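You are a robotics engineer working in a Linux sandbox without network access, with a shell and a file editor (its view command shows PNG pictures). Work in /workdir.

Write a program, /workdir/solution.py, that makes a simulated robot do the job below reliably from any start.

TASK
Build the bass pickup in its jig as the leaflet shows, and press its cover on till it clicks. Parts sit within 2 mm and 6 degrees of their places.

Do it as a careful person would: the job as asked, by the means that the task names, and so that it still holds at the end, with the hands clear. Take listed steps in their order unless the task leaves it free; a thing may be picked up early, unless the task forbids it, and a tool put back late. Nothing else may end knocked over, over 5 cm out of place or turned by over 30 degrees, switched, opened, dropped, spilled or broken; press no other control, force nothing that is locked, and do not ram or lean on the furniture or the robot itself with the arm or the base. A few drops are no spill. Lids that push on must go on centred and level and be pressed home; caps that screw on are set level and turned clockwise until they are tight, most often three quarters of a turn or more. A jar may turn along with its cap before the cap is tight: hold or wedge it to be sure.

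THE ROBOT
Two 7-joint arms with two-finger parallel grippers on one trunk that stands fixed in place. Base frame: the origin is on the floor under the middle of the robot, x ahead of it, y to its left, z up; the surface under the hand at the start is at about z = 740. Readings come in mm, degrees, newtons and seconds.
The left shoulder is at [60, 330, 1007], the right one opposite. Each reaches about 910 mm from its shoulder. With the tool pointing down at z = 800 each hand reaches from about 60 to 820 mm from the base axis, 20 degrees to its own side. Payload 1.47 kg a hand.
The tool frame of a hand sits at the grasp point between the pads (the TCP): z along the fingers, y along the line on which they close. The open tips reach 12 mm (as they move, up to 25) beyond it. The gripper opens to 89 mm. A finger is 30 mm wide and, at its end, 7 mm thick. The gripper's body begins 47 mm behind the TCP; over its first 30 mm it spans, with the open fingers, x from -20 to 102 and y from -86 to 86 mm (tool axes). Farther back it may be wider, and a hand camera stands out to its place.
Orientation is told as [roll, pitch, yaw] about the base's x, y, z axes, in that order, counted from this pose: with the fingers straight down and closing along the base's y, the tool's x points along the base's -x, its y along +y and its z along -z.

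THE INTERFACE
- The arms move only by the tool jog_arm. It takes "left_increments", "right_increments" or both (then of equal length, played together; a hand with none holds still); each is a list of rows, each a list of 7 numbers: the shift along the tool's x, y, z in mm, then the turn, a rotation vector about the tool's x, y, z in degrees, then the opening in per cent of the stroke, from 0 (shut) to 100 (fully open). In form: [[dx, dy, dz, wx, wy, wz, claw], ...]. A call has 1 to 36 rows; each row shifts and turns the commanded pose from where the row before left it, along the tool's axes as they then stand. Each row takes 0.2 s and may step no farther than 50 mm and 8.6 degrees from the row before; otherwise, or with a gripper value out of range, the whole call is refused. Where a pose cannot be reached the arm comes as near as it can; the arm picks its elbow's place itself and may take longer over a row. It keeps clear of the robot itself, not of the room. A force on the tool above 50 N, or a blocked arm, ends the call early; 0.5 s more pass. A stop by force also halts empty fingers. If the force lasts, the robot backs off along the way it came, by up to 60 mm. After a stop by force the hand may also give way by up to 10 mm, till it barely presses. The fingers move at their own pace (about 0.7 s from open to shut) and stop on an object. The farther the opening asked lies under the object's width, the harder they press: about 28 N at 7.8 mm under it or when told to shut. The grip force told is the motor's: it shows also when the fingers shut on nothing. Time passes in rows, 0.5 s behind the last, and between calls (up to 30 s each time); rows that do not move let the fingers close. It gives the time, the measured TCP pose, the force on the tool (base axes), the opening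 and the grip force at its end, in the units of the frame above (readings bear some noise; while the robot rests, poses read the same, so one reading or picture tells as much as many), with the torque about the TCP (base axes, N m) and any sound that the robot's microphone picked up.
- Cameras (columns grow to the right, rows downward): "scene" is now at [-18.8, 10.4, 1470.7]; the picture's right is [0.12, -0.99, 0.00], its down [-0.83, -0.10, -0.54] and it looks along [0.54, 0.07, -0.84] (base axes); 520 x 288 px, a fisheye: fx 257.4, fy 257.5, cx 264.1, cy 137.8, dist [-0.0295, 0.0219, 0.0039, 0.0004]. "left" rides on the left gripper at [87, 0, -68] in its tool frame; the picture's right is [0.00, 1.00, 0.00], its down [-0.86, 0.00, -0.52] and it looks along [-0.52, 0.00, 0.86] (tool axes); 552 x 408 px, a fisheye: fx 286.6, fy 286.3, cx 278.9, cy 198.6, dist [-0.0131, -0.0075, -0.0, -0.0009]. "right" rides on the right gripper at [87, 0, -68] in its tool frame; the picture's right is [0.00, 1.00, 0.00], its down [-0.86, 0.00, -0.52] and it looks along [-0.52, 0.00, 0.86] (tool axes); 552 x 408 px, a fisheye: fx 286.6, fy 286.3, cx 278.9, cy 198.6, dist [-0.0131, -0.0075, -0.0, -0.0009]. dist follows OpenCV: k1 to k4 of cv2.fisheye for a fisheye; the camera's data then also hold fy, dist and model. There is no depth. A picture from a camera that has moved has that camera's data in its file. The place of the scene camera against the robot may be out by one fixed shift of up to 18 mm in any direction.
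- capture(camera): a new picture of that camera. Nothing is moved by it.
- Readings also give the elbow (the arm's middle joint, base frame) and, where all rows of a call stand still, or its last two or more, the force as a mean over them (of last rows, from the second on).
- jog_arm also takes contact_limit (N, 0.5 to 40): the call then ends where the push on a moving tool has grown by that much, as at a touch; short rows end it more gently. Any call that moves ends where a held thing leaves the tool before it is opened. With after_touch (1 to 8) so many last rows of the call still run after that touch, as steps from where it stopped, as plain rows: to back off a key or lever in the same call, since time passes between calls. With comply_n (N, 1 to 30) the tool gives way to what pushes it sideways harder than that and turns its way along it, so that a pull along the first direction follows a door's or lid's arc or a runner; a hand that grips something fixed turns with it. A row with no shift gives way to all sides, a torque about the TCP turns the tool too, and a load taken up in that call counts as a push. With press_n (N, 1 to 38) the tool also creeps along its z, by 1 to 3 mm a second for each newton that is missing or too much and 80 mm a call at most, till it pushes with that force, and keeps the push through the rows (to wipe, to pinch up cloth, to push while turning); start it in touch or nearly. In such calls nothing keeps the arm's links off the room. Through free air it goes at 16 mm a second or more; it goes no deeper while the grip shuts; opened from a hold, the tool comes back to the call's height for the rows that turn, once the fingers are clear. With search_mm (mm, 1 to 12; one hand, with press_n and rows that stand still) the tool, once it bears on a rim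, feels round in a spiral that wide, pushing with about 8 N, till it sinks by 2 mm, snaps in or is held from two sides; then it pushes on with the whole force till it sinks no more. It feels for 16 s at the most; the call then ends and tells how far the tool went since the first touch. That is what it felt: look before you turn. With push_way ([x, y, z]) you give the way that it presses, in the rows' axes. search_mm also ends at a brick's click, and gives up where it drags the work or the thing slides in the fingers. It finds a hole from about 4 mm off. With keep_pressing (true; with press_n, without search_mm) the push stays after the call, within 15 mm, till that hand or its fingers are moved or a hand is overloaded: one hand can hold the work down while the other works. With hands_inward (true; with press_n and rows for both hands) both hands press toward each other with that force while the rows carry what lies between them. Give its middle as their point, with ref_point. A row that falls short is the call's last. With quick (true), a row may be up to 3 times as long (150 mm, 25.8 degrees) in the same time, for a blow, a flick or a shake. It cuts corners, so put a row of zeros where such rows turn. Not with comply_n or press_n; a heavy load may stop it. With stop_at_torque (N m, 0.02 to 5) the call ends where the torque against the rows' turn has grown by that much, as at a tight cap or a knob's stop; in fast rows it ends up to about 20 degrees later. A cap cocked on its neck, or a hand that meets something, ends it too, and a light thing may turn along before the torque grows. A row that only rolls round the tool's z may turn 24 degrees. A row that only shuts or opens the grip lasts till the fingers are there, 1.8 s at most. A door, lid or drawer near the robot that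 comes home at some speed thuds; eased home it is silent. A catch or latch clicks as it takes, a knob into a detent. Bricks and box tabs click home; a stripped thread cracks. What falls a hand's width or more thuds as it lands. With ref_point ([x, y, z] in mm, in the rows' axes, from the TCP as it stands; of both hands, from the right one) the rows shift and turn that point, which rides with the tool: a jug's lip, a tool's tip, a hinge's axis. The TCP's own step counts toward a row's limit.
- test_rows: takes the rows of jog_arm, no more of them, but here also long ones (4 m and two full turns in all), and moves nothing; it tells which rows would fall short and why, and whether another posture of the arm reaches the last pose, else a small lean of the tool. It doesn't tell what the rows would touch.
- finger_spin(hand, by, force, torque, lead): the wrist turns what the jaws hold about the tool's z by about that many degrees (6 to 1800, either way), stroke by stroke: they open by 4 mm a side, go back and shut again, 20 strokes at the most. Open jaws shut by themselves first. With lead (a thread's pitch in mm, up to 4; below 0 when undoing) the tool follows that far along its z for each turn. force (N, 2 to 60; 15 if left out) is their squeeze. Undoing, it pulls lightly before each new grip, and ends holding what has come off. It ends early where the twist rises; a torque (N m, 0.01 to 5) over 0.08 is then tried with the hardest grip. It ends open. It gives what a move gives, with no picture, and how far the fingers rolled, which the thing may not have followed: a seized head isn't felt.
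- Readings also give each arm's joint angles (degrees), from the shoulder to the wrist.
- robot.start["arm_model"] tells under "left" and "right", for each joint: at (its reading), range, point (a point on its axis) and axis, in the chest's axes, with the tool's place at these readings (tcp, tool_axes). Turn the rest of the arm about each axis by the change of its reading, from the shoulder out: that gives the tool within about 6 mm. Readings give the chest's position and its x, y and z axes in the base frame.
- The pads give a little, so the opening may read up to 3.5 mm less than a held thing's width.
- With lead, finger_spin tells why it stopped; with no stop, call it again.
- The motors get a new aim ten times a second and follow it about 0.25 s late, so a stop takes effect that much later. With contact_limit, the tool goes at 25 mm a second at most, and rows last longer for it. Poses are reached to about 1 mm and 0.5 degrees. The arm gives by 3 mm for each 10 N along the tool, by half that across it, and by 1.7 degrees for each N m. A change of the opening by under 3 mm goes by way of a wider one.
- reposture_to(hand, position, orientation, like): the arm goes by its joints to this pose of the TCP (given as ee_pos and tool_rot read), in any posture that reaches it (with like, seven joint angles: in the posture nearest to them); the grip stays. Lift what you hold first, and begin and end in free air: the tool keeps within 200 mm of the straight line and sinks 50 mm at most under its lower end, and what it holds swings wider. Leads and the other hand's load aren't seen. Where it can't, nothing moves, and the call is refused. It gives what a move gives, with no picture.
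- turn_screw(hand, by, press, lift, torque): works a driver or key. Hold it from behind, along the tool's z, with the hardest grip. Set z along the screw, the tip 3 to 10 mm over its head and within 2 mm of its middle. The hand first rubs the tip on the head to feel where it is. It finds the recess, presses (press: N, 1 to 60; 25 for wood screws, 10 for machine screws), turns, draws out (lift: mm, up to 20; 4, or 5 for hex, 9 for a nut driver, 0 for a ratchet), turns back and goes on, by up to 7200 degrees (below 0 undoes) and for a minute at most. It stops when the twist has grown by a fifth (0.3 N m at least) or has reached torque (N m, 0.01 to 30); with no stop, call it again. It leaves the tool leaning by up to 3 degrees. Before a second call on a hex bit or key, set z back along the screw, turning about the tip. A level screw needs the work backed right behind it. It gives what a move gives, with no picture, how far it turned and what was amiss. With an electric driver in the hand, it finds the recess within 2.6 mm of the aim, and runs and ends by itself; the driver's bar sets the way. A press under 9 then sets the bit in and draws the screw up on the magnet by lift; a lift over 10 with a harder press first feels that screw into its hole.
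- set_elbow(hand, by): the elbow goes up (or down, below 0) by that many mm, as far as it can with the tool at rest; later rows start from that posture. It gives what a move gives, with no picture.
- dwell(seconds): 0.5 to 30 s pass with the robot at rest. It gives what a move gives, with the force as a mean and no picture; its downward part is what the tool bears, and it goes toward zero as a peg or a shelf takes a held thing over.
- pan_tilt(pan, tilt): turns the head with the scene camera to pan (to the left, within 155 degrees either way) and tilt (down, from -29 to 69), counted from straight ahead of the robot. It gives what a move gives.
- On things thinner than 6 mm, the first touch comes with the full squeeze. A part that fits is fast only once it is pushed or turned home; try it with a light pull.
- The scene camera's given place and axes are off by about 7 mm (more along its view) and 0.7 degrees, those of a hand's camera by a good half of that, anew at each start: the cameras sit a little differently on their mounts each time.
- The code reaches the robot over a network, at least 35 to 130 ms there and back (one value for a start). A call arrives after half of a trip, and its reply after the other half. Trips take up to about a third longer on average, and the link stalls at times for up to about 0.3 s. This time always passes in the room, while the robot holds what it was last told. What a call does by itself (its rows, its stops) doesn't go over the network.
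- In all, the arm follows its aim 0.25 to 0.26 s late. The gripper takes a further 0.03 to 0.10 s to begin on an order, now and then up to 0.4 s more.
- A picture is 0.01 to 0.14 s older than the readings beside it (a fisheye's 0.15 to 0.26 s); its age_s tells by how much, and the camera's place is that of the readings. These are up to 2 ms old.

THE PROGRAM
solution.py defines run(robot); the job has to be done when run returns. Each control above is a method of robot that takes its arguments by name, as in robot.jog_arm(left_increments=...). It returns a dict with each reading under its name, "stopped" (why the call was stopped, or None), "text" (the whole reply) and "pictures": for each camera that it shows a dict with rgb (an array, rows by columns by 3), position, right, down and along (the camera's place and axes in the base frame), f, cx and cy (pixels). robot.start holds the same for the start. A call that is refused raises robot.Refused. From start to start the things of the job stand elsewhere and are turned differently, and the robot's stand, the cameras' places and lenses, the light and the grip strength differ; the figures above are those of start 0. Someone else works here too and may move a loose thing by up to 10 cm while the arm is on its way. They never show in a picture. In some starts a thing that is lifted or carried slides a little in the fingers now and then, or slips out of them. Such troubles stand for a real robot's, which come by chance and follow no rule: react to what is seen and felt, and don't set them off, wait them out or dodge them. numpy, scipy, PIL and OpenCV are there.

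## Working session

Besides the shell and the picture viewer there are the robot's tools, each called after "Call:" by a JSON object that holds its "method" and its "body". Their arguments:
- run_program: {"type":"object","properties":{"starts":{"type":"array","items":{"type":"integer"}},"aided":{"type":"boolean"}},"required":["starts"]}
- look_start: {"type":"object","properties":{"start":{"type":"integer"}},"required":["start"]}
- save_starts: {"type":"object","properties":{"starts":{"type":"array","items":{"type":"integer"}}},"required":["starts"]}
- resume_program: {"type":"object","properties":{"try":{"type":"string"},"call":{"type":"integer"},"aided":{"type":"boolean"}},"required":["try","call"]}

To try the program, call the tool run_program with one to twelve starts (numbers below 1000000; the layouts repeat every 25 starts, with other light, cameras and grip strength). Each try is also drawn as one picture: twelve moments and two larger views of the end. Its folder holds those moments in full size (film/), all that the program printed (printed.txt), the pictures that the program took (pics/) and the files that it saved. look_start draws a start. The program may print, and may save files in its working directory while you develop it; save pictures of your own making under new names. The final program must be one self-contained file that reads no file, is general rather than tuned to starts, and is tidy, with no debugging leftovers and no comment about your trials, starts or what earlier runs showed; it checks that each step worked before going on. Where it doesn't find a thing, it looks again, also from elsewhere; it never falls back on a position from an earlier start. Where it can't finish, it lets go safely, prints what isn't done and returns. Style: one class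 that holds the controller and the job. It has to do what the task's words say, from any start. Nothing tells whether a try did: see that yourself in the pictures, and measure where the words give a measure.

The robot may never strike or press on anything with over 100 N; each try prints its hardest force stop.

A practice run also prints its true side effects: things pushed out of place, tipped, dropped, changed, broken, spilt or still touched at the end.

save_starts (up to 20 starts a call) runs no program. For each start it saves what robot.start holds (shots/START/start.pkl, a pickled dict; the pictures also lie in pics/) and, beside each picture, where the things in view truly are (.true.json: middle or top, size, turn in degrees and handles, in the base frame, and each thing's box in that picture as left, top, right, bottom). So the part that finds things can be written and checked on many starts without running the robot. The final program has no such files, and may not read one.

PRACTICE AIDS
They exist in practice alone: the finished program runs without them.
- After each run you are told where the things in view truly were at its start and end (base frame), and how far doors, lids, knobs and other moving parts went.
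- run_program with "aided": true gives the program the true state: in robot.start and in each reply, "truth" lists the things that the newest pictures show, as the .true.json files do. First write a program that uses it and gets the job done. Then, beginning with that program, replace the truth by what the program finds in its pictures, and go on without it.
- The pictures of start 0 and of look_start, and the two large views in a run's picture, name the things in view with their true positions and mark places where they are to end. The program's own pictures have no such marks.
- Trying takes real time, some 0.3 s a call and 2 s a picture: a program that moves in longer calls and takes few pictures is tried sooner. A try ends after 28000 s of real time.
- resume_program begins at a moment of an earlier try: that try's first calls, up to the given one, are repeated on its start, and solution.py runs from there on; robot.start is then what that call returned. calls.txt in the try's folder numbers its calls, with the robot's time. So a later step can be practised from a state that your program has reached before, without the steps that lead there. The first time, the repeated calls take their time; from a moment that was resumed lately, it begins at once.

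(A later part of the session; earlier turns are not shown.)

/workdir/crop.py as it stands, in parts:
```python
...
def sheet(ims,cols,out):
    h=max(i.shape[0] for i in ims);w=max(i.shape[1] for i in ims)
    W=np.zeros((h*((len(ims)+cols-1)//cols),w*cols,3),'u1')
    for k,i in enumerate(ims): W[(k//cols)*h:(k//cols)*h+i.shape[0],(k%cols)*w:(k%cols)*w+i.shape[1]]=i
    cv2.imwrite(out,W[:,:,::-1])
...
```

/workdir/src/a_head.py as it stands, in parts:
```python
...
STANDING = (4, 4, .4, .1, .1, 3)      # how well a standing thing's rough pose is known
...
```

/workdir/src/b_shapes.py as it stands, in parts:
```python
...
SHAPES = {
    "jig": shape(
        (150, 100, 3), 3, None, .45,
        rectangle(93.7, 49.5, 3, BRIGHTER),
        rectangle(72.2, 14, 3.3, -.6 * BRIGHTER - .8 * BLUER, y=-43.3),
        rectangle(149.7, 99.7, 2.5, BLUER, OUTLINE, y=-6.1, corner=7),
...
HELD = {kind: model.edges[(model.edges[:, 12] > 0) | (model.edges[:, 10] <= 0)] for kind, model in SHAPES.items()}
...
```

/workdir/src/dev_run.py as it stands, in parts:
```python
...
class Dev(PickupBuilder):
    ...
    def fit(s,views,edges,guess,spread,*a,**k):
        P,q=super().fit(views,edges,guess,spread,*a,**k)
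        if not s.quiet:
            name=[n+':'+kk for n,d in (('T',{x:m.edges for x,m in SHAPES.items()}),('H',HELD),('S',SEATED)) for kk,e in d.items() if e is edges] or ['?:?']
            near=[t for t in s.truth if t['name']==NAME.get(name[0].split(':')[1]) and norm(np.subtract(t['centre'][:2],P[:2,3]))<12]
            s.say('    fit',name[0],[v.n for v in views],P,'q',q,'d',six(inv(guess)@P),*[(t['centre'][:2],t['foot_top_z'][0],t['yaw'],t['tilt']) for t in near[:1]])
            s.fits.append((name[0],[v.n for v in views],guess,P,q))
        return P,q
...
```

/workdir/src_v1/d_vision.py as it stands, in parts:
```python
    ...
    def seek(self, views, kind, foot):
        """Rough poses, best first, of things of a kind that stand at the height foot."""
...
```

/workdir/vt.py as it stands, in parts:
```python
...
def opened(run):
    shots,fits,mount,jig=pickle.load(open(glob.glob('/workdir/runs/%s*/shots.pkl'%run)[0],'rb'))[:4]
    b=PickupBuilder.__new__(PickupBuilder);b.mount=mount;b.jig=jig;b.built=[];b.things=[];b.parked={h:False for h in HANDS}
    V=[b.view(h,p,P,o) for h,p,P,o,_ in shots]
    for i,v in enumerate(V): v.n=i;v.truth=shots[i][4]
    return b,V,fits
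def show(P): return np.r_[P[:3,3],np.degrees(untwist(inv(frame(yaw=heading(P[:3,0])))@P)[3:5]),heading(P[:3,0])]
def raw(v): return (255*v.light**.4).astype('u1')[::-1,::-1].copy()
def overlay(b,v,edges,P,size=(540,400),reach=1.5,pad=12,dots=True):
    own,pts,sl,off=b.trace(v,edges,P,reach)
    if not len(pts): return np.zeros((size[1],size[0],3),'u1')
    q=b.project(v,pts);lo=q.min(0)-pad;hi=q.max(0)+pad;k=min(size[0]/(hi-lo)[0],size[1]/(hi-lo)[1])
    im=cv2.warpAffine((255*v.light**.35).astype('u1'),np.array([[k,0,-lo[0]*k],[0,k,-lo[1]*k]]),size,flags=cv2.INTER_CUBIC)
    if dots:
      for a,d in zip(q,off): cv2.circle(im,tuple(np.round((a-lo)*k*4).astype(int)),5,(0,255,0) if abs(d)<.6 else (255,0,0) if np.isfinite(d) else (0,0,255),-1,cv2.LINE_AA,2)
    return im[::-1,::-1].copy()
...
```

```bash
cd /workdir; head -22 runs/020_start25/log.txt | cut -c1-150; echo ...; awk '$1>480 && $1<530' runs/020_start25/log.txt | cut -c1-220;  awk '$1>670 && $1<720' runs/020_start25/log.txt | cut -c1-220
```

```text
  11.4   find jig 1 []
  17.8   find jig 1 []
  24.5   find jig 1 []
  28.3   find jig 1 []
  34.5   find jig 1 []
  41.7   find jig 1 []
  47.6   find jig 1 []
  51.4   find jig 1 []
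  57.6   find jig 1 []
  64.0   find jig 1 []
  70.0   find jig 1 []
  73.8   find jig 1 []
  80.0   find jig 1 []
  86.7   find jig 1 []
  92.8   find jig 1 []
  96.6   find jig 1 []
 103.0   find jig 1 []
 109.4   find jig 1 [[678.  63. -90.]]
 144.0     fit T:jig [18, 19, 20, 21, 22] [674.79  59.89 758.97   0.01  -0.01 -90.1 ] q 0.92 d [ 3.15 -2.91  0.75 -0.01  0.02  0.37]
 185.3     fit T:jig [23, 24, 25, 26, 27] [675.02  59.99 759.31   0.04  -0.01 -89.95] q 0.93 d [-0.1   0.24  0.34  0.03  0.    0.16]
 185.3 survey [0, 0]
 219.0   find holder 1 [[ 684. -130.   90.]]
...
 482.1     feel True at [681.9  52.5 815.1] miss [0.2  0.02 2.13] F [-1.30, -0.30, 1.30]
 485.6 inspect left pole [ 9.85 12.17  2.    0.    0.    0.  ]
 488.4     fit S:pole [63] [687.12  50.02 760.89   0.04  -0.   -89.95] q 0.71 d [ 0.13 -0.08 -0.43  0.    0.01  0.  ] [[687.00, 50.00], 761.00, 34.00, 0]
 488.4  -> inspect [ 9.98 12.09  1.57  0.    0.01  0.  ]
 490.8 take <item=<kind=pole pose=[574.9  -74.91 740.35   0.01  -0.01   0.  ]> hand=left held=[ -0.     0.    41.94 180.     0.   180.  ] pose=[ 574.9   -74.92  782.29 -179.99   -0.    -45.  ] direct=True cost=3.01>
 494.2     fit T:pole [64] [575.38 -75.16 740.31   0.    -0.01   0.  ] q 0.88 d [ 0.47 -0.25 -0.04 -0.    0.   -0.  ] [[575.00, -75.00], 740.00, 37.00, 0]
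 497.0     fit T:pole [65] [575.14 -75.03 740.23   0.    -0.    -0.02] q 0.83 d [-0.23  0.13 -0.1  -0.    0.01 -0.03] [[575.00, -75.00], 740.00, 37.00, 0]
 500.7     feel False at [575.3 -75.2 781.9] miss [ 0.17 -0.16 -0.32] F [-0.30, -0.60, -1.60]
 503.4 insert [28.85 12.28  2.    0.    0.    0.  ]
 510.6     fit H:pole [66] [701.78 100.65 792.45  -0.18   0.9  150.17] q 0.72 d [ 0.14  0.12  0.07 -0.07  0.8  -0.01] [[702.00, 100.00], 793.00, 52.00, 1]
 510.6     fit H:pole [66] [701.6  100.76 792.49  -0.6   -0.8  150.15] q 0.68 d [-2.17  0.11  0.15 -0.51  6.1  -0.03] [[702.00, 100.00], 793.00, 52.00, 1]
 510.6     fit H:pole [66] [701.84 100.61 792.19   0.13   3.45 150.16] q 0.68 d [ 2.61  0.13  0.04  0.26 -3.65 -0.01] [[702.00, 100.00], 793.00, 52.00, 1]
 510.6     fit H:pole [66] [697.63 102.92 793.06  -0.38 -13.56 150.19] q 0.55 d [-0.5   0.2  -0.03 -0.3   1.34 -0.01] [[702.00, 100.00], 793.00, 52.00, 1]
 510.6     fit H:pole [66] [705.51  98.46 793.15  -0.16  15.68 150.14] q 0.39 d [ 1.09  0.17  0.49 -0.02  0.58 -0.01] [[702.00, 100.00], 793.00, 52.00, 1]
 510.6     fit H:pole [66] [699.43 102.04 789.46  -0.17  -5.12 150.19] q 0.60 d [ 2.88  0.08  0.08 -0.05 -5.22  0.01] [[702.00, 100.00], 793.00, 52.00, 1]
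 510.6     fit H:pole [66] [699.35 102.1  789.65  -0.12  -7.61 150.19] q 0.65 d [ 0.46  0.06 -0.01 -0.02 -0.71 -0.  ] [[702.00, 100.00], 793.00, 52.00, 1]
 510.6     fit H:pole [66] [706.15  98.22 788.99  -0.19   4.81 150.17] q 0.33 d [-2.25  0.06 -0.76 -0.06 -2.29  0.  ] [[702.00, 100.00], 793.00, 52.00, 1]
 510.6     fit H:pole [66] [699.18 102.18 789.64  -0.33  -9.25 150.18] q 0.62 d [-2.25  0.07  0.   -0.25  5.65 -0.02] [[702.00, 100.00], 793.00, 52.00, 1]
 510.6     fit H:pole [66] [708.28  97.05 789.5   -0.26  12.97 150.15] q 0.34 d [-1.73  0.02 -0.94 -0.11 -2.13  0.  ] [[702.00, 100.00], 793.00, 52.00, 1]
 510.6     fit H:pole [66] [702.59 100.03 786.32  -0.31   0.57 150.17] q 0.37 d [-0.85  0.26 -0.06 -0.2   0.46 -0.01] [[702.00, 100.00], 793.00, 52.00, 1]
 510.6     fit H:pole [66] [697.19 103.38 786.93   0.06 -16.24 150.19] q 0.65 d [ 2.99  0.03 -0.03  0.15 -9.34 -0.01] [[702.00, 100.00], 793.00, 52.00, 1]
 510.6     fit H:pole [66] [704.56  99.05 786.55  -0.39   7.42 150.16] q 0.32 d [-0.53  0.13  0.01 -0.26  0.32 -0.  ] [[702.00, 100.00], 793.00, 52.00, 1]
 510.6     fit H:pole [66] [697.19 103.35 787.22  -0.17 -17.75 150.21] q 0.82 d [ 0.14  0.05 -0.04 -0.08 -2.85  0.  ] [[702.00, 100.00], 793.00, 52.00, 1]
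 510.6  -> load [  -6.07    0.05   47.76  177.74    0.02 -179.87]
 518.0     feel True at [680.   35.4 820.7] miss [ 0.41 -0.32  6.66] F [-1.20, 0.40, 1.70]
 521.5 inspect left pole [28.85 12.28  2.    0.    0.    0.  ]
 524.3     fit S:pole [67] [687.24  31.14 763.84   0.04  -0.01 -89.95] q 0.17 d [ 0.   -0.08  2.51  0.   -0.    0.  ] [[681.00, 39.00], 778.00, 69.00, 90]
 524.3 SETBACK in inspect the pole does not sit in its seat
 526.8 survey [0, 0]
 670.8     feel False at [664.2  88.  811.7] miss [-0.    0.09  0.18] F [-0.70, 0.10, -1.00]
 673.6 inspect left pole [-27.98 -11.28   2.     0.     0.     0.  ]
 677.4     fit S:pole [83] [663.81  88.29 761.53   0.03  -0.02 -89.95] q 0.83 d [-0.33  0.1   0.23 -0.01 -0.02  0.  ] [[664.00, 88.00], 761.00, -2.00, 0]
 677.4  -> inspect [-28.31 -11.18   2.23  -0.01  -0.02   0.  ]
 679.8 take <item=<kind=pole pose=[683.3  191.54 740.58  -0.    -0.     0.16]> hand=left held=[ -0.     0.    41.94 180.     0.   180.  ] pose=[683.3  191.54 782.51 180.    -0.   -14.84] direct=True cost=3.01>
 682.7     fit T:pole [84] [683.87 191.86 740.52  -0.    -0.01   0.12] q 0.93 d [ 0.56  0.32 -0.05  0.   -0.   -0.04] [[683.00, 192.00], 740.00, 156.00, 0]
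 685.5     fit T:pole [85] [683.88 191.83 740.52  -0.    -0.01   0.07] q 0.98 d [ 0.02 -0.03 -0.02 -0.    0.   -0.05] [[683.00, 192.00], 740.00, 156.00, 0]
 688.9     feel False at [684.  191.6 782.6] miss [ 0.12 -0.23  0.13] F [0.10, 0.00, -1.00]
 691.9 insert [ -8.98 -11.12   2.     0.     0.     0.  ]
 698.0     fit H:pole [86] [702.34 100.99 792.5   -0.17   0.78 150.17] q 0.62 d [ 0.25 -0.16  0.06  0.03  0.68  0.  ] [[702.00, 101.00], 792.00, 142.00, 0]
 698.0     fit H:pole [86] [702.09 101.15 792.46  -0.43  -1.22 150.17] q 0.55 d [-1.93 -0.18  0.1  -0.26  5.68 -0.01] [[702.00, 101.00], 792.00, 142.00, 0]
 698.0     fit H:pole [86] [702.46 100.93 792.29   0.32   3.34 150.14] q 0.57 d [ 2.59 -0.16  0.03  0.55 -3.76 -0.02] [[702.00, 101.00], 792.00, 142.00, 0]
 698.0     fit H:pole [86] [698.12 102.95 792.98  -0.25 -13.61 150.21] q 0.47 d [-0.38  0.21 -0.07 -0.11  1.29 -0.01] [[702.00, 101.00], 792.00, 142.00, 0]
 698.0     fit H:pole [86] [706.07  98.88 793.16  -0.04  15.63 150.11] q 0.29 d [ 1.15 -0.16  0.35  0.22  0.53  0.  ] [[702.00, 101.00], 792.00, 142.00, 0]
 698.0     fit H:pole [86] [699.88 102.42 789.42  -0.03  -6.86 150.19] q 0.65 d [ 3.1  -0.16 -0.01  0.17 -6.96 -0.01] [[702.00, 101.00], 792.00, 142.00, 0]
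 698.0     fit H:pole [86] [699.8  102.45 789.64  -0.07  -9.   150.2 ] q 0.72 d [ 0.71 -0.17 -0.04  0.1  -2.1   0.  ] [[702.00, 101.00], 792.00, 142.00, 0]
 698.0     fit H:pole [86] [706.59  98.51 789.04  -0.13   4.53 150.15] q 0.23 d [-2.12 -0.1  -0.82  0.1  -2.57  0.  ] [[702.00, 101.00], 792.00, 142.00, 0]
 698.0     fit H:pole [86] [699.44 102.67 789.54   0.   -13.35 150.21] q 0.75 d [-1.73 -0.18 -0.16  0.15  1.55 -0.  ] [[702.00, 101.00], 792.00, 142.00, 0]
 698.0     fit H:pole [86] [709.31  96.95 789.88  -0.18  14.11 150.11] q 0.30 d [-2.41 -0.1  -0.9   0.08 -0.99  0.  ] [[702.00, 101.00], 792.00, 142.00, 0]
 698.0     fit H:pole [86] [702.68 100.58 786.26  -0.42  -0.71 150.18] q 0.34 d [-0.24  0.05 -0.18 -0.22 -0.81  0.  ] [[702.00, 101.00], 792.00, 142.00, 0]
 698.0     fit H:pole [86] [697.77 103.6  786.96  -0.09 -16.08 150.23] q 0.53 d [ 3.07 -0.15 -0.    0.09 -9.18  0.01] [[702.00, 101.00], 792.00, 142.00, 0]
 698.0     fit H:pole [86] [706.57  98.55 786.33  -0.02   6.83 150.15] q 0.38 d [-2.11 -0.12 -0.52  0.21 -0.27  0.  ] [[702.00, 101.00], 792.00, 142.00, 0]
 698.0     fit H:pole [86] [697.67 103.66 787.2   -0.2  -17.98 150.23] q 0.70 d [ 0.4  -0.16 -0.04 -0.05 -3.08  0.01] [[702.00, 101.00], 792.00, 142.00, 0]
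 698.0     fit H:pole [86] [707.88  97.88 787.62  -0.17  16.67 150.1 ] q 0.27 d [-0.96 -0.18  0.26  0.1   1.57  0.  ] [[702.00, 101.00], 792.00, 142.00, 0]
 698.0     fit H:pole [86] [701.85 101.27 791.85  -0.24   1.19 150.17] q 0.62 d [-3.19 -0.18 -0.59 -0.04  1.08  0.  ] [[702.00, 101.00], 792.00, 142.00, 0]
 698.0     fit H:pole [86] [697.51 103.52 791.95   0.06 -11.85 150.19] q 0.38 d [-0.85  0.02 -0.54  0.23 -4.95 -0.02] [[702.00, 101.00], 792.00, 142.00, 0]
 698.0     fit H:pole [86] [702.14 101.11 791.95   0.2    3.08 150.15] q 0.60 d [-0.97 -0.17 -0.76  0.42 -4.03 -0.01] [[702.00, 101.00], 792.00, 142.00, 0]
 698.0     fit H:pole [86] [695.21 105.19 792.59   0.16 -19.07 150.22] q 0.38 d [-0.84 -0.3  -0.34  0.31 -4.17 -0.01] [[702.00, 101.00], 792.00, 142.00, 0]
 698.0     fit H:pole [86] [703.66 100.22 792.95  -0.14  14.65 150.12] q 0.42 d [ 0.   -0.15 -0.17  0.12 -0.45  0.01] [[702.00, 101.00], 792.00, 142.00, 0]
 698.0     fit H:pole [86] [700.43 102.07 789.59  -0.4    3.95 150.15] q 0.66 d [-1.56 -0.16  0.16 -0.2   3.85 -0.  ] [[702.00, 101.00], 792.00, 142.00, 0]
 698.0     fit H:pole [86] [699.15 102.8  788.76  -0.13  -8.51 150.2 ] q 0.75 d [-2.63 -0.16 -0.51  0.05 -1.61  0.  ] [[702.00, 101.00], 792.00, 142.00, 0]
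 698.0     fit H:pole [86] [700.7  101.9  789.57  -0.03   6.63 150.15] q 0.70 d [ 0.59 -0.14  0.07  0.19 -0.47  0.  ] [[702.00, 101.00], 792.00, 142.00, 0]
 698.0     fit H:pole [86] [695.52 104.6  789.65  -0.35 -11.61 150.2 ] q 0.45 d [-1.35  0.07 -0.13 -0.21  3.28 -0.01] [[702.00, 101.00], 792.00, 142.00, 0]
 698.0     fit H:pole [86] [701.11 101.72 789.3    0.19  12.51 150.11] q 0.55 d [ 3.03 -0.17 -0.02  0.46 -2.59 -0.01] [[702.00, 101.00], 792.00, 142.00, 0]
 698.0     fit H:pole [86] [697.76 103.58 786.32  -0.11  -4.96 150.19] q 0.65 d [ 1.51 -0.13 -0.11  0.08 -5.06  0.  ] [[702.00, 101.00], 792.00, 142.00, 0]
 698.0     fit H:pole [86] [697.61 103.67 786.39  -0.19  -6.29 150.19] q 0.72 d [-0.79 -0.14 -0.1  -0.02  0.61  0.  ] [[702.00, 101.00], 792.00, 142.00, 0]
 698.0     fit H:pole [86] [699.33 102.63 787.36  -0.26   9.74 150.14] q 0.66 d [ 2.04 -0.08  1.05 -0.03  2.64  0.  ] [[702.00, 101.00], 792.00, 142.00, 0]
 698.0     fit H:pole [86] [697.18 103.89 786.16  -0.29  -9.21 150.2 ] q 0.57 d [-3.2  -0.12 -0.15 -0.16  5.68 -0.  ] [[702.00, 101.00], 792.00, 142.00, 0]
 698.0     fit H:pole [86] [706.07  98.79 786.67  -0.15  13.23 150.12] q 0.29 d [-2.62 -0.08 -1.17  0.11 -1.88 -0.  ] [[702.00, 101.00], 792.00, 142.00, 0]
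 698.0     fit H:pole [86] [707.46  98.09 791.87   0.1   -2.4  150.17] q 0.25 d [-1.64 -0.18 -0.58  0.3  -2.51 -0.01] [[702.00, 101.00], 792.00, 142.00, 0]
 698.0     fit H:pole [86] [701.54 101.5  792.6   -0.31 -19.6  150.23] q 0.53 d [  2.71  -0.2   -0.33  -0.13 -12.7   -0.  ] [[702.00, 101.00], 792.00, 142.00, 0]
 698.0     fit H:pole [86] [710.36  96.36 792.32  -0.14   7.09 150.15] q 0.28 d [-2.49 -0.11 -0.59  0.09 -0.01  0.  ] [[702.00, 101.00], 792.00, 142.00, 0]
 698.0     fit H:pole [86] [701.51 101.52 792.84  -0.1  -21.1  150.24] q 0.62 d [-0.08 -0.21 -0.29  0.05 -6.2   0.  ] [[702.00, 101.00], 792.00, 142.00, 0]
 698.0     fit H:pole [86] [712.07  95.54 792.83  -0.05  14.03 150.12] q 0.30 d [-1.53 -0.24 -0.72  0.21 -1.08  0.  ] [[702.00, 101.00], 792.00, 142.00, 0]
 698.0     fit H:pole [86] [707.85  97.91 789.16   0.16   1.17 150.17] q 0.25 d [-2.06 -0.2  -0.29  0.36  1.07  0.  ] [[702.00, 101.00], 792.00, 142.00, 0]
 698.0     fit H:pole [86] [704.33  99.61 789.44  -0.57  -5.41 150.18] q 0.24 d [-0.64  0.06 -0.09 -0.4   1.49 -0.01] [[702.00, 101.00], 792.00, 142.00, 0]
 698.0     fit H:pole [86] [708.92  97.12 789.9   -0.27   9.51 150.14] q 0.22 d [-0.95 -0.04  0.2  -0.04  2.4   0.  ] [[702.00, 101.00], 792.00, 142.00, 0]
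 698.0     fit H:pole [86] [700.02 102.35 790.59  -0.06 -19.78 150.23] q 0.72 d [ 1.76 -0.19 -0.01  0.09 -4.88  0.  ] [[702.00, 101.00], 792.00, 142.00, 0]
 698.0     fit H:pole [86] [709.95  96.63 790.24  -0.19  15.7  150.11] q 0.29 d [ 0.66 -0.12  0.3   0.08  0.6   0.  ] [[702.00, 101.00], 792.00, 142.00, 0]
 698.0     fit H:pole [86] [706.33  98.61 786.32  -0.18  -0.6  150.18] q 0.25 d [-0.39 -0.05 -0.13  0.02 -0.71  0.  ] [[702.00, 101.00], 792.00, 142.00, 0]
 698.0     fit H:pole [86] [704.92  99.42 786.36   0.    -5.5  150.19] q 0.28 d [-1.25 -0.05 -0.09  0.17  1.4  -0.  ] [[702.00, 101.00], 792.00, 142.00, 0]
 698.0     fit H:pole [86] [708.39  97.65 786.47  -0.16   6.28 150.15] q 0.25 d [-0.17 -0.23 -0.15  0.07 -0.83  0.01] [[702.00, 101.00], 792.00, 142.00, 0]
 698.0     fit H:pole [86] [700.96 101.64 787.27   0.17 -14.68 150.21] q 0.30 d [ 0.55 -0.02 -0.02  0.31  0.22 -0.  ] [[702.00, 101.00], 792.00, 142.00, 0]
 698.0     fit H:pole [86] [709.26  97.15 787.36  -0.07  16.3  150.11] q 0.28 d [ 1.47 -0.22  0.64  0.2   1.2   0.01] [[702.00, 101.00], 792.00, 142.00, 0]
 698.0     fit H:pole [86] [696.17 104.45 792.43   0.     1.95 150.17] q 0.30 d [-0.68 -0.13  0.    0.2   1.85  0.  ] [[702.00, 101.00], 792.00, 142.00, 0]
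 698.0     fit H:pole [86] [695.03 104.98 791.89  -0.09  -7.4  150.19] q 0.20 d [-1.97 -0.03 -0.46  0.08 -0.51 -0.  ] [[702.00, 101.00], 792.00, 142.00, 0]
 698.0     fit H:pole [86] [698.66 102.62 792.    -0.71   4.34 150.16] q 0.49 d [-1.2   0.24 -0.72 -0.48 -2.76  0.01] [[702.00, 101.00], 792.00, 142.00, 0]
 698.0     fit H:pole [86] [690.25 107.65 793.4   -0.21 -15.85 150.22] q 0.40 d [ 0.85  0.02  0.06 -0.07 -0.96  0.  ]
 698.0     fit H:pole [86] [699.81 101.96 792.75  -0.6   14.36 150.11] q 0.37 d [ 0.25  0.24 -0.3  -0.34 -0.75 -0.  ] [[702.00, 101.00], 792.00, 142.00, 0]
 698.0     fit H:pole [86] [696.19 104.3  788.67   0.19  -5.73 150.17] q 0.50 d [-0.76  0.01 -0.75  0.39 -5.83 -0.02] [[702.00, 101.00], 792.00, 142.00, 0]
 698.0     fit H:pole [86] [693.48 106.   789.06   0.48 -14.02 150.18] q 0.35 d [-0.1  -0.13 -0.51  0.66 -7.12 -0.04] [[702.00, 101.00], 792.00, 142.00, 0]
 698.0     fit H:pole [86] [700.34 102.11 789.17  -0.1    6.51 150.15] q 0.70 d [-2.92 -0.15 -0.77  0.12 -0.59  0.  ] [[702.00, 101.00], 792.00, 142.00, 0]
 698.0     fit H:pole [86] [692.51 106.6  789.26   0.07 -17.59 150.21] q 0.42 d [-1.84 -0.19 -0.4   0.21 -2.69 -0.01] [[702.00, 101.00], 792.00, 142.00, 0]
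 698.0     fit H:pole [86] [700.8  101.87 789.17   0.17  10.9  150.11] q 0.65 d [-0.46 -0.16 -1.1   0.43 -4.2  -0.01] [[702.00, 101.00], 792.00, 142.00, 0]
 698.0     fit H:pole [86] [697.73 103.58 785.97  -0.17   1.25 150.16] q 0.51 d [-2.46 -0.12 -0.45  0.03  1.15 -0.01] [[702.00, 101.00], 792.00, 142.00, 0]
 698.0     fit H:pole [86] [693.54 105.85 786.35  -0.16  -7.16 150.19] q 0.60 d [-0.18 -0.02 -0.2   0.01 -0.26 -0.  ] [[702.00, 101.00], 792.00, 142.00, 0]
 698.0     fit H:pole [86] [698.9  102.88 786.88  -0.33   9.53 150.13] q 0.66 d [-1.38 -0.09  0.14 -0.1   2.42 -0.  ] [[702.00, 101.00], 792.00, 142.00, 0]
 698.0     fit H:pole [86] [690.86 107.39 787.04  -0.23 -16.25 150.22] q 0.50 d [ 0.14 -0.04 -0.13 -0.09 -1.35 -0.  ]
 698.0     fit H:pole [86] [699.41 102.57 786.94  -0.11  14.36 150.11] q 0.68 d [ 0.84 -0.06  0.06  0.15 -0.74  0.  ] [[702.00, 101.00], 792.00, 142.00, 0]
 698.0     fit H:pole [86] [709.94  96.59 792.67  -0.2    3.13 150.17] q 0.15 d [-0.54 -0.1   0.22  0.    3.03  0.01] [[702.00, 101.00], 792.00, 142.00, 0]
 698.0     fit H:pole [86] [706.8   98.46 792.68  -0.11  -7.11 150.2 ] q 0.23 d [ 0.66 -0.16 -0.    0.06 -0.22  0.  ] [[702.00, 101.00], 792.00, 142.00, 0]
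 698.0     fit H:pole [86] [712.03  95.4  792.5   -0.11   6.87 150.15] q 0.28 d [-0.46 -0.09 -0.15  0.11 -0.24  0.  ] [[702.00, 101.00], 792.00, 142.00, 0]
 698.0     fit H:pole [86] [702.29 101.08 793.92  -0.08 -21.8  150.22] q 0.65 d [ 3.19 -0.21 -0.06  0.06 -6.9  -0.01] [[702.00, 101.00], 792.00, 142.00, 0]
 698.0     fit H:pole [86] [714.19  93.89 793.17  -0.44  14.84 150.11] q 0.37 d [-0.32  0.15 -0.05 -0.18 -0.26 -0.  ]
 698.0     fit H:pole [86] [709.78  96.79 789.49  -0.1    1.01 150.17] q 0.25 d [-0.3  -0.18  0.04  0.1   0.91  0.  ] [[702.00, 101.00], 792.00, 142.00, 0]
 698.0     fit H:pole [86] [708.02  97.62 789.56  -0.16  -4.04 150.19] q 0.25 d [-0.82 -0.04  0.06  0.01  2.86  0.  ] [[702.00, 101.00], 792.00, 142.00, 0]
 698.0     fit H:pole [86] [711.33  95.79 789.64  -0.18   7.14 150.15] q 0.30 d [ 0.33 -0.07  0.08  0.05  0.03  0.  ] [[702.00, 101.00], 792.00, 142.00, 0]
 698.0     fit H:pole [86] [704.66  99.66 790.19   0.13 -15.25 150.22] q 0.28 d [ 0.34 -0.15 -0.05  0.28 -0.35 -0.  ] [[702.00, 101.00], 792.00, 142.00, 0]
 698.0     fit H:pole [86] [715.07  93.76 789.59  -0.09  11.7  150.12] q 0.23 d [-0.97 -0.16 -0.83  0.17 -3.41 -0.01]
 698.0     fit H:pole [86] [710.    96.61 786.32  -0.07  -0.5  150.18] q 0.38 d [-0.57 -0.12 -0.13  0.13 -0.6   0.  ] [[702.00, 101.00], 792.00, 142.00, 0]
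 698.0     fit H:pole [86] [708.29  97.77 786.31  -0.17  -6.5  150.2 ] q 0.33 d [-1.   -0.28 -0.18  0.    0.39  0.  ] [[702.00, 101.00], 792.00, 142.00, 0]
 698.0     fit H:pole [86] [710.87  96.1  786.39  -0.22   4.23 150.16] q 0.35 d [ 0.91 -0.1  -0.09  0.   -2.88  0.  ] [[702.00, 101.00], 792.00, 142.00, 0]
 698.0     fit H:pole [86] [705.84  98.99 786.79  -0.03 -14.27 150.22] q 0.23 d [-1.07 -0.14 -0.09  0.12  0.62  0.  ] [[702.00, 101.00], 792.00, 142.00, 0]
 698.0     fit H:pole [86] [713.82  94.38 786.97  -0.34  14.16 150.11] q 0.20 d [ 0.29 -0.06 -0.09 -0.08 -0.94  0.  ]
 698.0  -> load [  -3.25   -0.17   44.95 -179.3     0.02 -179.77]
 705.8     feel True at [660.7  70.3 822.1] miss [ 0.36 -0.38  9.11] F [0.50, 1.10, 0.90]
 710.0     feel True at [659.7  71.5 821.3] miss [-0.64  0.82  8.31] F [0.50, 1.10, -0.70]
 713.5 inspect left pole [ -8.98 -11.12   2.     0.     0.     0.  ]
 716.1     fit S:pole [87] [663.9   68.99 762.51   0.04  -0.01 -89.95] q 0.46 d [-0.03  0.01  1.2  -0.   -0.    0.  ] [[657.00, 72.00], 778.00, 79.00, 90]
 716.1 SETBACK in inspect the pole does not sit in its seat
 718.5 survey [0, 0]
```

```bash
cd /workdir; cat > t.py <<'E'
from vt import *
b,V,F=opened('020_start25')
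sheet([raw(v) for v in V[:4]]+[raw(v) for v in V[16:18]],3,'v/a.png')
import vt
for i in (0,1,2,3,4,16):
    for P,s in b.seek([V[i]],'jig',759)[:2]:
        Q,m=b.fit([V[i]],SHAPES['jig'].edges,P,STANDING)
        print(i,show(P),s,show(Q),m)
E
python3 t.py
```

```text
0 [675.74  60.01 759.     0.     0.   -92.  ] 0.94286466 [675.36  60.32 758.18  -0.01  -0.01 -90.  ] 0.9117647058823529
0 [675.74  96.01 759.     0.     0.   -92.  ] 0.42441964 [675.32  97.94 758.04   0.     0.   -89.92] 0.39819004524886875
1 [674.81  57.73 759.     0.     0.   -92.  ] 0.5172205 [674.93  60.76 757.85   0.01  -0.11 -90.23] 0.8904899135446686
1 [ 704.81 -131.27  759.      0.      0.    -92.  ] 0.37864065 [ 703.48 -132.34  759.01   -0.      0.    -90.1 ] 0.2733644859813084
2 [674.07  60.27 759.     0.     0.   -92.  ] 0.63637984 [675.43  58.87 758.28  -0.01  -0.01 -89.96] 0.8772845953002611
2 [674.07  96.27 759.     0.     0.   -92.  ] 0.42830786 [675.4   94.6  758.22  -0.     0.02 -90.01] 0.4516971279373368
3 [673.18  59.76 759.     0.     0.   -92.  ] 0.41411197 [676.03  60.5  758.78  -0.    -0.03 -89.86] 1.0
4 [675.03  60.08 759.     0.     0.   -88.  ] 0.95170057 [675.41  60.02 758.16  -0.01  -0.01 -89.98] 0.9140271493212669
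4 [675.03  96.08 759.     0.     0.   -92.  ] 0.4242974 [675.39  94.47 758.05  -0.     0.01 -90.05] 0.3733031674208145
16 [674.84  58.69 759.     0.     0.   -92.  ] 0.95151037 [675.45  60.37 758.2   -0.01  -0.01 -89.91] 0.920814479638009
16 [674.84  97.69 759.     0.     0.   -92.  ] 0.41554528 [675.37  98.5  758.04  -0.     0.   -90.02] 0.3914027149321267
```

View /workdir/v/a.png

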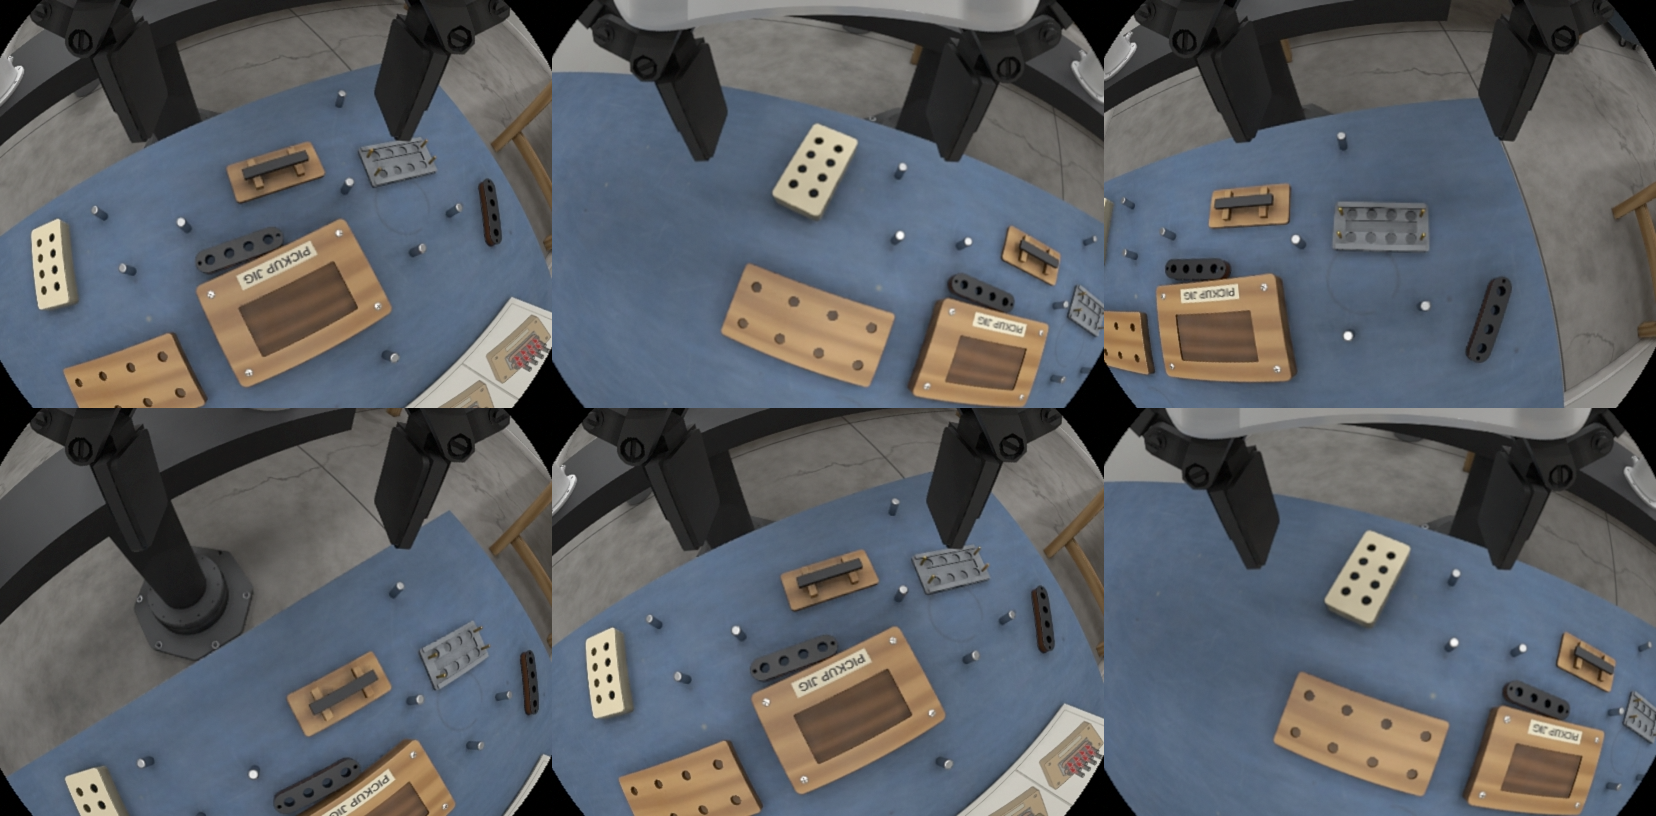

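```bash
cd /workdir; awk '$1>120 && $1<398' runs/020_start34/log.txt | grep -v " find " | cut -c1-200; echo; awk '$1>110 && $1<170' runs/020_start32/log.txt | cut -c1-200 | grep -v "H:"; awk '$1>350 && $1<366' runs/020_start32/log.txt | cut -c1-200;  awk '$1>468' runs/020_start32/log.txt | grep -v "find [hcbrl]" | cut -c1-200
```

```text
 121.9     fit T:bar [11, 15] [541.28 116.44 754.34  -0.     0.    92.05] q 0.98 d [ 0.13 -0.03 -0.22  0.    0.    0.26] [[541.00, 116.00], 754.00, -88.00, 0]
 121.9  -> survey True
 121.9 drag <kind=baseplate pose=[762.64 191.08 741.25   0.01  -0.    94.81]> [0. 0. 0. 0. 0. 0.]
 133.7     fit T:baseplate [19] [762.65 191.25 741.38   0.01  -0.01  94.84] q 0.94 d [ 0.17 -0.02  0.13 -0.01 -0.01  0.04] [[763.00, 191.00], 740.00, 95.00, 0]
 136.6     fit T:baseplate [20] [762.71 191.28 741.6    0.01  -0.    94.78] q 0.88 d [ 0.02 -0.07  0.29 -0.    0.   -0.06] [[763.00, 191.00], 740.00, 95.00, 0]
 142.4     feel False at [766.1 190.8 769.7] miss [-0.44  0.21  0.9 ] F [1.60, -1.40, 3.00]
 146.0 survey
 177.8     fit T:bar [25, 21] [541.26 116.16 754.85  -0.     0.    91.94] q 0.98 d [ 0.17 -0.12 -0.05  0.    0.    0.21] [[541.00, 116.00], 754.00, -88.00, 0]
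 177.8  -> survey True
 177.8 drag <kind=baseplate pose=[762.6  191.12 741.24  -0.     0.01  94.89]> [0. 0. 0. 0. 0. 0.]
 193.6     fit T:baseplate [29] [763.09 191.27 741.31  -0.01   0.    94.89] q 0.94 d [ 0.11 -0.5   0.07 -0.   -0.01  0.01] [[763.00, 191.00], 740.00, 95.00, 0]
 196.5     fit T:baseplate [30] [762.67 191.09 741.34  -0.01   0.    94.88] q 0.86 d [-0.15  0.44  0.06 -0.    0.   -0.02] [[763.00, 191.00], 740.00, 95.00, 0]
 201.5     feel False at [766.3 191.  770.2] miss [-0.19  0.59  1.56] F [-1.00, -1.40, 2.20]
 204.4 survey
 237.1     fit T:bar [35, 31] [541.27 116.41 754.42  -0.     0.    92.13] q 0.83 d [ 0.15  0.08 -0.19  0.    0.    0.09] [[541.00, 116.00], 754.00, -88.00, 0]
 237.1  -> survey True
 237.1 drag <kind=baseplate pose=[762.86 191.51 740.98   0.    -0.    94.89]> [0. 0. 0. 0. 0. 0.]
 252.1     fit T:baseplate [39] [762.87 191.48 741.19   0.    -0.01  94.91] q 0.93 d [-0.03 -0.01  0.21 -0.   -0.    0.02] [[763.00, 191.00], 740.00, 95.00, 0]
 255.0     fit T:baseplate [40] [762.89 191.41 741.37   0.    -0.01  94.94] q 0.90 d [-0.07 -0.01  0.29  0.    0.    0.02] [[763.00, 191.00], 740.00, 95.00, 0]
 260.5     feel True at [767.5 191.6 770.5] miss [0.79 0.87 1.93] F [0.40, 0.60, 1.20]
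 268.2 survey
 300.1     fit T:bar [45, 41] [541.2  116.5  754.62   0.     0.    92.04] q 0.98 d [ 0.06 -0.03 -0.1   0.    0.    0.2 ] [[541.00, 116.00], 754.00, -88.00, 0]
 300.1  -> survey True
 300.1 take <item=<kind=baseplate pose=[746.39 220.17 741.5    0.     0.02  92.92]> hand=left held=[ -0.     0.    26.22 180.     0.   180.  ] pose=[746.39 220.18 767.71 180.    -0.   -87.08] direct=T
 313.8     fit T:baseplate [49] [746.67 219.76 741.14   0.01   0.03  92.89] q 0.92 d [-0.42 -0.26 -0.35  0.01  0.01 -0.03] [[746.00, 220.00], 740.00, 93.00, 0]
 316.9     fit T:baseplate [50] [746.54 219.72 741.21   0.01   0.03  92.87] q 0.94 d [-0.03  0.13 -0.11 -0.    0.   -0.03] [[746.00, 220.00], 740.00, 93.00, 0]
 322.2     feel False at [746.4 219.1 766.9] miss [-0.14 -0.63 -0.58] F [-0.40, 0.00, -0.20]
 325.1 insert [0. 0. 0. 0. 0. 0.]
 332.2     fit H:baseplate [51] [676.11 110.06 771.6   -0.32  -0.57  89.71] q 0.86 d [ 0.44 -0.05 -0.47 -0.22 -0.39 -0.16] [[676.00, 110.00], 771.00, 90.00, 0]
 332.2  -> load [ -1.21  -0.05  26.6  179.58   0.   179.99]
 337.2     feel True at [675.  109.2 786.6] miss [-0.06 -0.17  1.53] F [-0.40, 0.10, 0.80]
 340.9 inspect left baseplate [0. 0. 0. 0. 0. 0.]
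 346.0     fit H:baseplate [52] [674.73 110.21 759.7    0.08   0.37 -90.12] q 0.91 d [ 0.08 -0.2   0.24  0.08  0.32 -0.01] [[674.00, 110.00], 759.00, 90.00, 0]
 346.0  -> inspect [ 0.08 -0.2   0.24  0.08  0.32 -0.01]
 348.6 take <item=<kind=bar pose=[541.2  116.5  754.62   0.     0.    92.04]> hand=left held=[ -0.     0.    27.69 180.     0.   180.  ] pose=[541.2  116.5  782.31 180.    -0.   -87.96] direct=True co
 351.8     fit T:bar [53] [541.09 116.16 754.69   0.    -0.01  91.78] q 0.81 d [-0.33  0.13  0.07 -0.   -0.01 -0.26] [[541.00, 116.00], 754.00, -88.00, 0]
 354.7     fit T:bar [54] [541.11 116.19 754.78   0.    -0.02  91.94] q 0.79 d [ 0.03 -0.02  0.12  0.   -0.01  0.16] [[541.00, 116.00], 754.00, -88.00, 0]
 358.3     feel False at [540.5 116.3 782.4] miss [-0.61  0.11 -0.01] F [0.00, -0.10, -0.60]
 361.2 SETBACK in take the fingers missed the bar
 363.8 survey [0, 0]
 397.3  -> survey True
 397.3 drag <kind=bar pose=[722.16 148.35 740.49  -0.     0.    90.13]> [ 0.08 -0.2   2.    0.    0.   -0.01]

 119.9   find holder 1 [[584. -79.  90.]]
 119.9   find cover 1 [[ 428. -178.   83.]]
 119.9   find baseplate 1 [[422. 377. 120.]]
 119.9   find rest 1 []
 119.9   find coil 2 [[456. 222.  99.]]
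 119.9   find pole 8 [[ 640. -230.   -0.], [623.  95.  -0.], [546.  23.  -0.], [ 661. -147.   -0.], [660. -38.  -0.], [ 501. -119.   -0.], [398.  36.   0.]]
 119.9   find bar 1 [[622. 138.  90.]]
 119.9   find leaflet 1 [[707. 106. -94.]]
 119.9  -> survey False
 119.9 take <item=<kind=baseplate pose=[421.54 377.21 740.53   0.     0.   119.57]> hand=left held=[ -0.     0.    26.22 180.     0.   180.  ] pose=[421.54 377.22 766.75 180.    -0.   -60.43] direct=T
 133.6     fit T:baseplate [19] [421.14 376.82 740.38   0.01   0.02 119.45] q 0.94 d [-0.14  0.54 -0.15  0.    0.02 -0.13] [[421.00, 377.00], 740.00, 120.00, 0]
 136.6     fit T:baseplate [20] [421.24 376.38 740.71   0.01   0.03 119.35] q 0.88 d [-0.44  0.12  0.25  0.    0.01 -0.1 ] [[421.00, 377.00], 740.00, 120.00, 0]
 141.7     feel False at [421.2 376.8 766.9] miss [-0.04  0.41  0.1 ] F [-0.50, -0.40, 0.30]
 144.9 insert [0. 0. 0. 0. 0. 0.]
 152.4  -> load [  -0.83    0.06   27.47  179.8     0.   -179.79]
 157.1     feel False at [575.  109.  786.5] miss [-0.22 -0.3   1.36] F [0.30, 0.00, 1.80]
 160.0 inspect left baseplate [0. 0. 0. 0. 0. 0.]
 165.1  -> inspect [ 0.18 -0.47 -0.02  0.12  0.47  0.02]
 167.6 drag <kind=bar pose=[622.07 138.23 739.64  -0.     0.    89.58]> [ 0.18 -0.47  2.    0.    0.    0.02]
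 354.1     fit H:coil [51] [563.85 109.92 766.81  -0.15   0.48 -90.64] q 0.88 d [-0.12  0.74  0.16 -0.18  0.41 -0.19] [[564.00, 110.00], 767.00, 90.00, 0]
 354.1  -> inspect [  0.06 -11.23   8.16  -0.18   0.41  -0.17]
 356.6 take <item=<kind=pole pose=[398.37  35.95 739.65  -0.    -0.     0.14]> hand=left held=[ -0.     0.    41.94 180.     0.   180.  ] pose=[ 398.36   35.95  781.59 -180.     -0.    -44.86] direct=
 360.2     fit T:pole [52] [398.82  35.5  739.63   0.01  -0.01   0.35] q 0.84 d [ 0.46 -0.46 -0.02  0.01 -0.    0.21] [[399.00, 36.00], 740.00, -151.00, 0]
 363.0     fit T:pole [53] [398.87  35.77 739.64   0.01  -0.     0.24] q 0.47 d [ 0.05  0.28 -0.01 -0.    0.   -0.11] [[399.00, 36.00], 740.00, -151.00, 0]
 363.0 SETBACK in take the pole is no longer where it was
 365.8 survey [0, 0]
 468.4   find pole 8 [[546.  24.  -0.], [624.  95.  -0.], [ 641. -230.    0.], [428.  -6.  -0.], [660. -38.   0.], [ 662. -147.   -0.], [ 500. -120.    0.]]
 468.4  -> survey False
 468.4 take <item=<kind=pole pose=[427.91  -5.87 740.34   0.     0.    -0.18]> hand=left held=[ -0.     0.    41.94 180.     0.   180.  ] pose=[ 427.91   -5.87  782.27 -180.      0.    -45.18] direct=
 476.1     fit T:pole [74] [429.37  -6.83 740.27   0.01   0.    -0.05] q 0.91 d [ 1.46 -0.96 -0.06  0.01  0.    0.13] [[429.00, -6.00], 740.00, -149.00, 0]
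 478.8     fit T:pole [75] [429.89  -7.64 740.22   0.02   0.01  -0.17] q 0.37 d [ 0.52 -0.8  -0.08  0.    0.01 -0.12] [[429.00, -6.00], 740.00, -149.00, 0]
 478.8 SETBACK in take the pole is no longer where it was
 481.4 survey [25, 60]
 512.1   find pole 8 [[ 661. -147.    0.], [469. -29.  -0.], [623.  96.   0.], [ 500. -119.   -0.], [660. -38.   0.], [429.  -6.   0.], [ 340. -112.    0.], [ 641. -231.   -0.]]
 512.1  -> survey True
 512.1 take <item=<kind=pole pose=[ 340.14 -112.18  739.64   -0.     -0.      0.02]> hand=right held=[ -0.     0.    41.94 180.     0.   180.  ] pose=[ 340.14 -112.18  781.58  180.      0.     45.02] 
 518.8     fit T:pole [84] [ 340.15 -111.16  739.65   -0.     -0.      0.03] q 0.21 d [0.01 1.02 0.   0.   0.   0.  ]
 518.8 SETBACK in take the pole is no longer where it was
 518.8 survey [0, 0]
 547.5   find pole 8 [[ 641. -230.   -0.], [ 661. -147.   -0.], [624.  95.  -0.], [ 501. -120.   -0.], [660. -38.  -0.], [429.  -6.   0.], [469. -29.   0.], [546.  23.  -0.]]
 547.5  -> survey True
 547.5 take <item=<kind=pole pose=[429.03  -6.17 739.82   0.    -0.     0.11]> hand=left held=[ -0.     0.    41.94 180.     0.   180.  ] pose=[ 429.03   -6.17  781.75 -180.     -0.    -44.89] direct=
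 555.9     fit T:pole [93] [429.09  -6.83 739.77   0.01  -0.     0.17] q 0.95 d [ 0.06 -0.66 -0.05  0.01 -0.    0.06] [[429.00, -6.00], 740.00, -149.00, 0]
 558.5     fit T:pole [94] [429.5   -7.23 739.7    0.02  -0.     0.26] q 0.42 d [ 0.4  -0.4  -0.1   0.01  0.    0.1 ] [[429.00, -6.00], 740.00, -149.00, 0]
 558.5 SETBACK in take the pole is no longer where it was
 561.4 survey [0, 0]
 592.1   find pole 8 [[ 640. -230.   -0.], [623.  95.  -0.], [ 501. -120.   -0.], [ 661. -147.   -0.], [429.  -6.   0.], [469. -29.   0.], [660. -38.   0.]]
 592.1  -> survey False
 592.1 take <item=<kind=pole pose=[429.15  -6.19 739.84   0.    -0.     0.09]> hand=right held=[ -0.     0.    41.94 180.     0.   180.  ] pose=[ 429.15   -6.19  781.78 -180.     -0.     45.09] direct
 600.0     fit T:pole [103] [428.99  -6.11 739.83  -0.01  -0.    -0.04] q 0.91 d [-0.16  0.08 -0.01 -0.01 -0.   -0.14] [[429.00, -6.00], 740.00, -149.00, 0]
 602.7     fit T:pole [104] [428.77  -6.57 739.79  -0.02   0.    -0.07] q 0.49 d [-0.23 -0.45 -0.04 -0.01  0.   -0.02] [[429.00, -6.00], 740.00, -149.00, 0]
 602.7 SETBACK in take the pole is no longer where it was
```

```bash
cd /workdir; cat > t.py <<'E'
from vt import *
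b,V,F=opened('020_start32')
ims=[raw(V[i]) for i in (11,15,16)]
for i in (52,53,75,94,104):
    f=[f for f in F if f[1]==[i]][0]
    ims.append(overlay(b,V[i],SHAPES['pole'].edges,f[3],size=(400,400),pad=25))
b,V,F=opened('020_start25')
for i in (66,86):
    f=[f for f in F if f[1]==[i]][0]
    ims.append(overlay(b,V[i],HELD['pole'],f[3],size=(400,400),pad=25))
b,V,F=opened('020_start34')
ims+=[raw(V[54]),raw(V[55])]
sheet(ims,4,'v/a.png')
E
python3 t.py; grep -n "" runs/020_start34/calls.txt | awk -F'[ :]+' '1' | sed -n '225,250p' | cut -c1-260
```

```text
225:225 351.8 s dwell
226:226 351.9 s capture
227:227 353.6 s jog_arm
228:228 354.7 s dwell
229:229 354.8 s capture
230:230 356.1 s jog_arm
231:231 358.3 s jog_arm
232:232 359.8 s jog_arm
233:233 361.2 s jog_arm
234:234 362.6 s jog_arm
235:235 363.8 s jog_arm
236:236 367.3 s jog_arm
237:237 368.4 s dwell
238:238 368.5 s capture
239:239 370.5 s jog_arm
240:240 371.6 s dwell
241:241 371.7 s capture
242:242 374.2 s jog_arm
243:243 375.3 s dwell
244:244 375.4 s capture
245:245 377.7 s jog_arm
246:246 378.8 s dwell
247:247 378.9 s capture
248:248 381.5 s reposture_to
249:249 385.5 s jog_arm
250:250 386.6 s dwell
```

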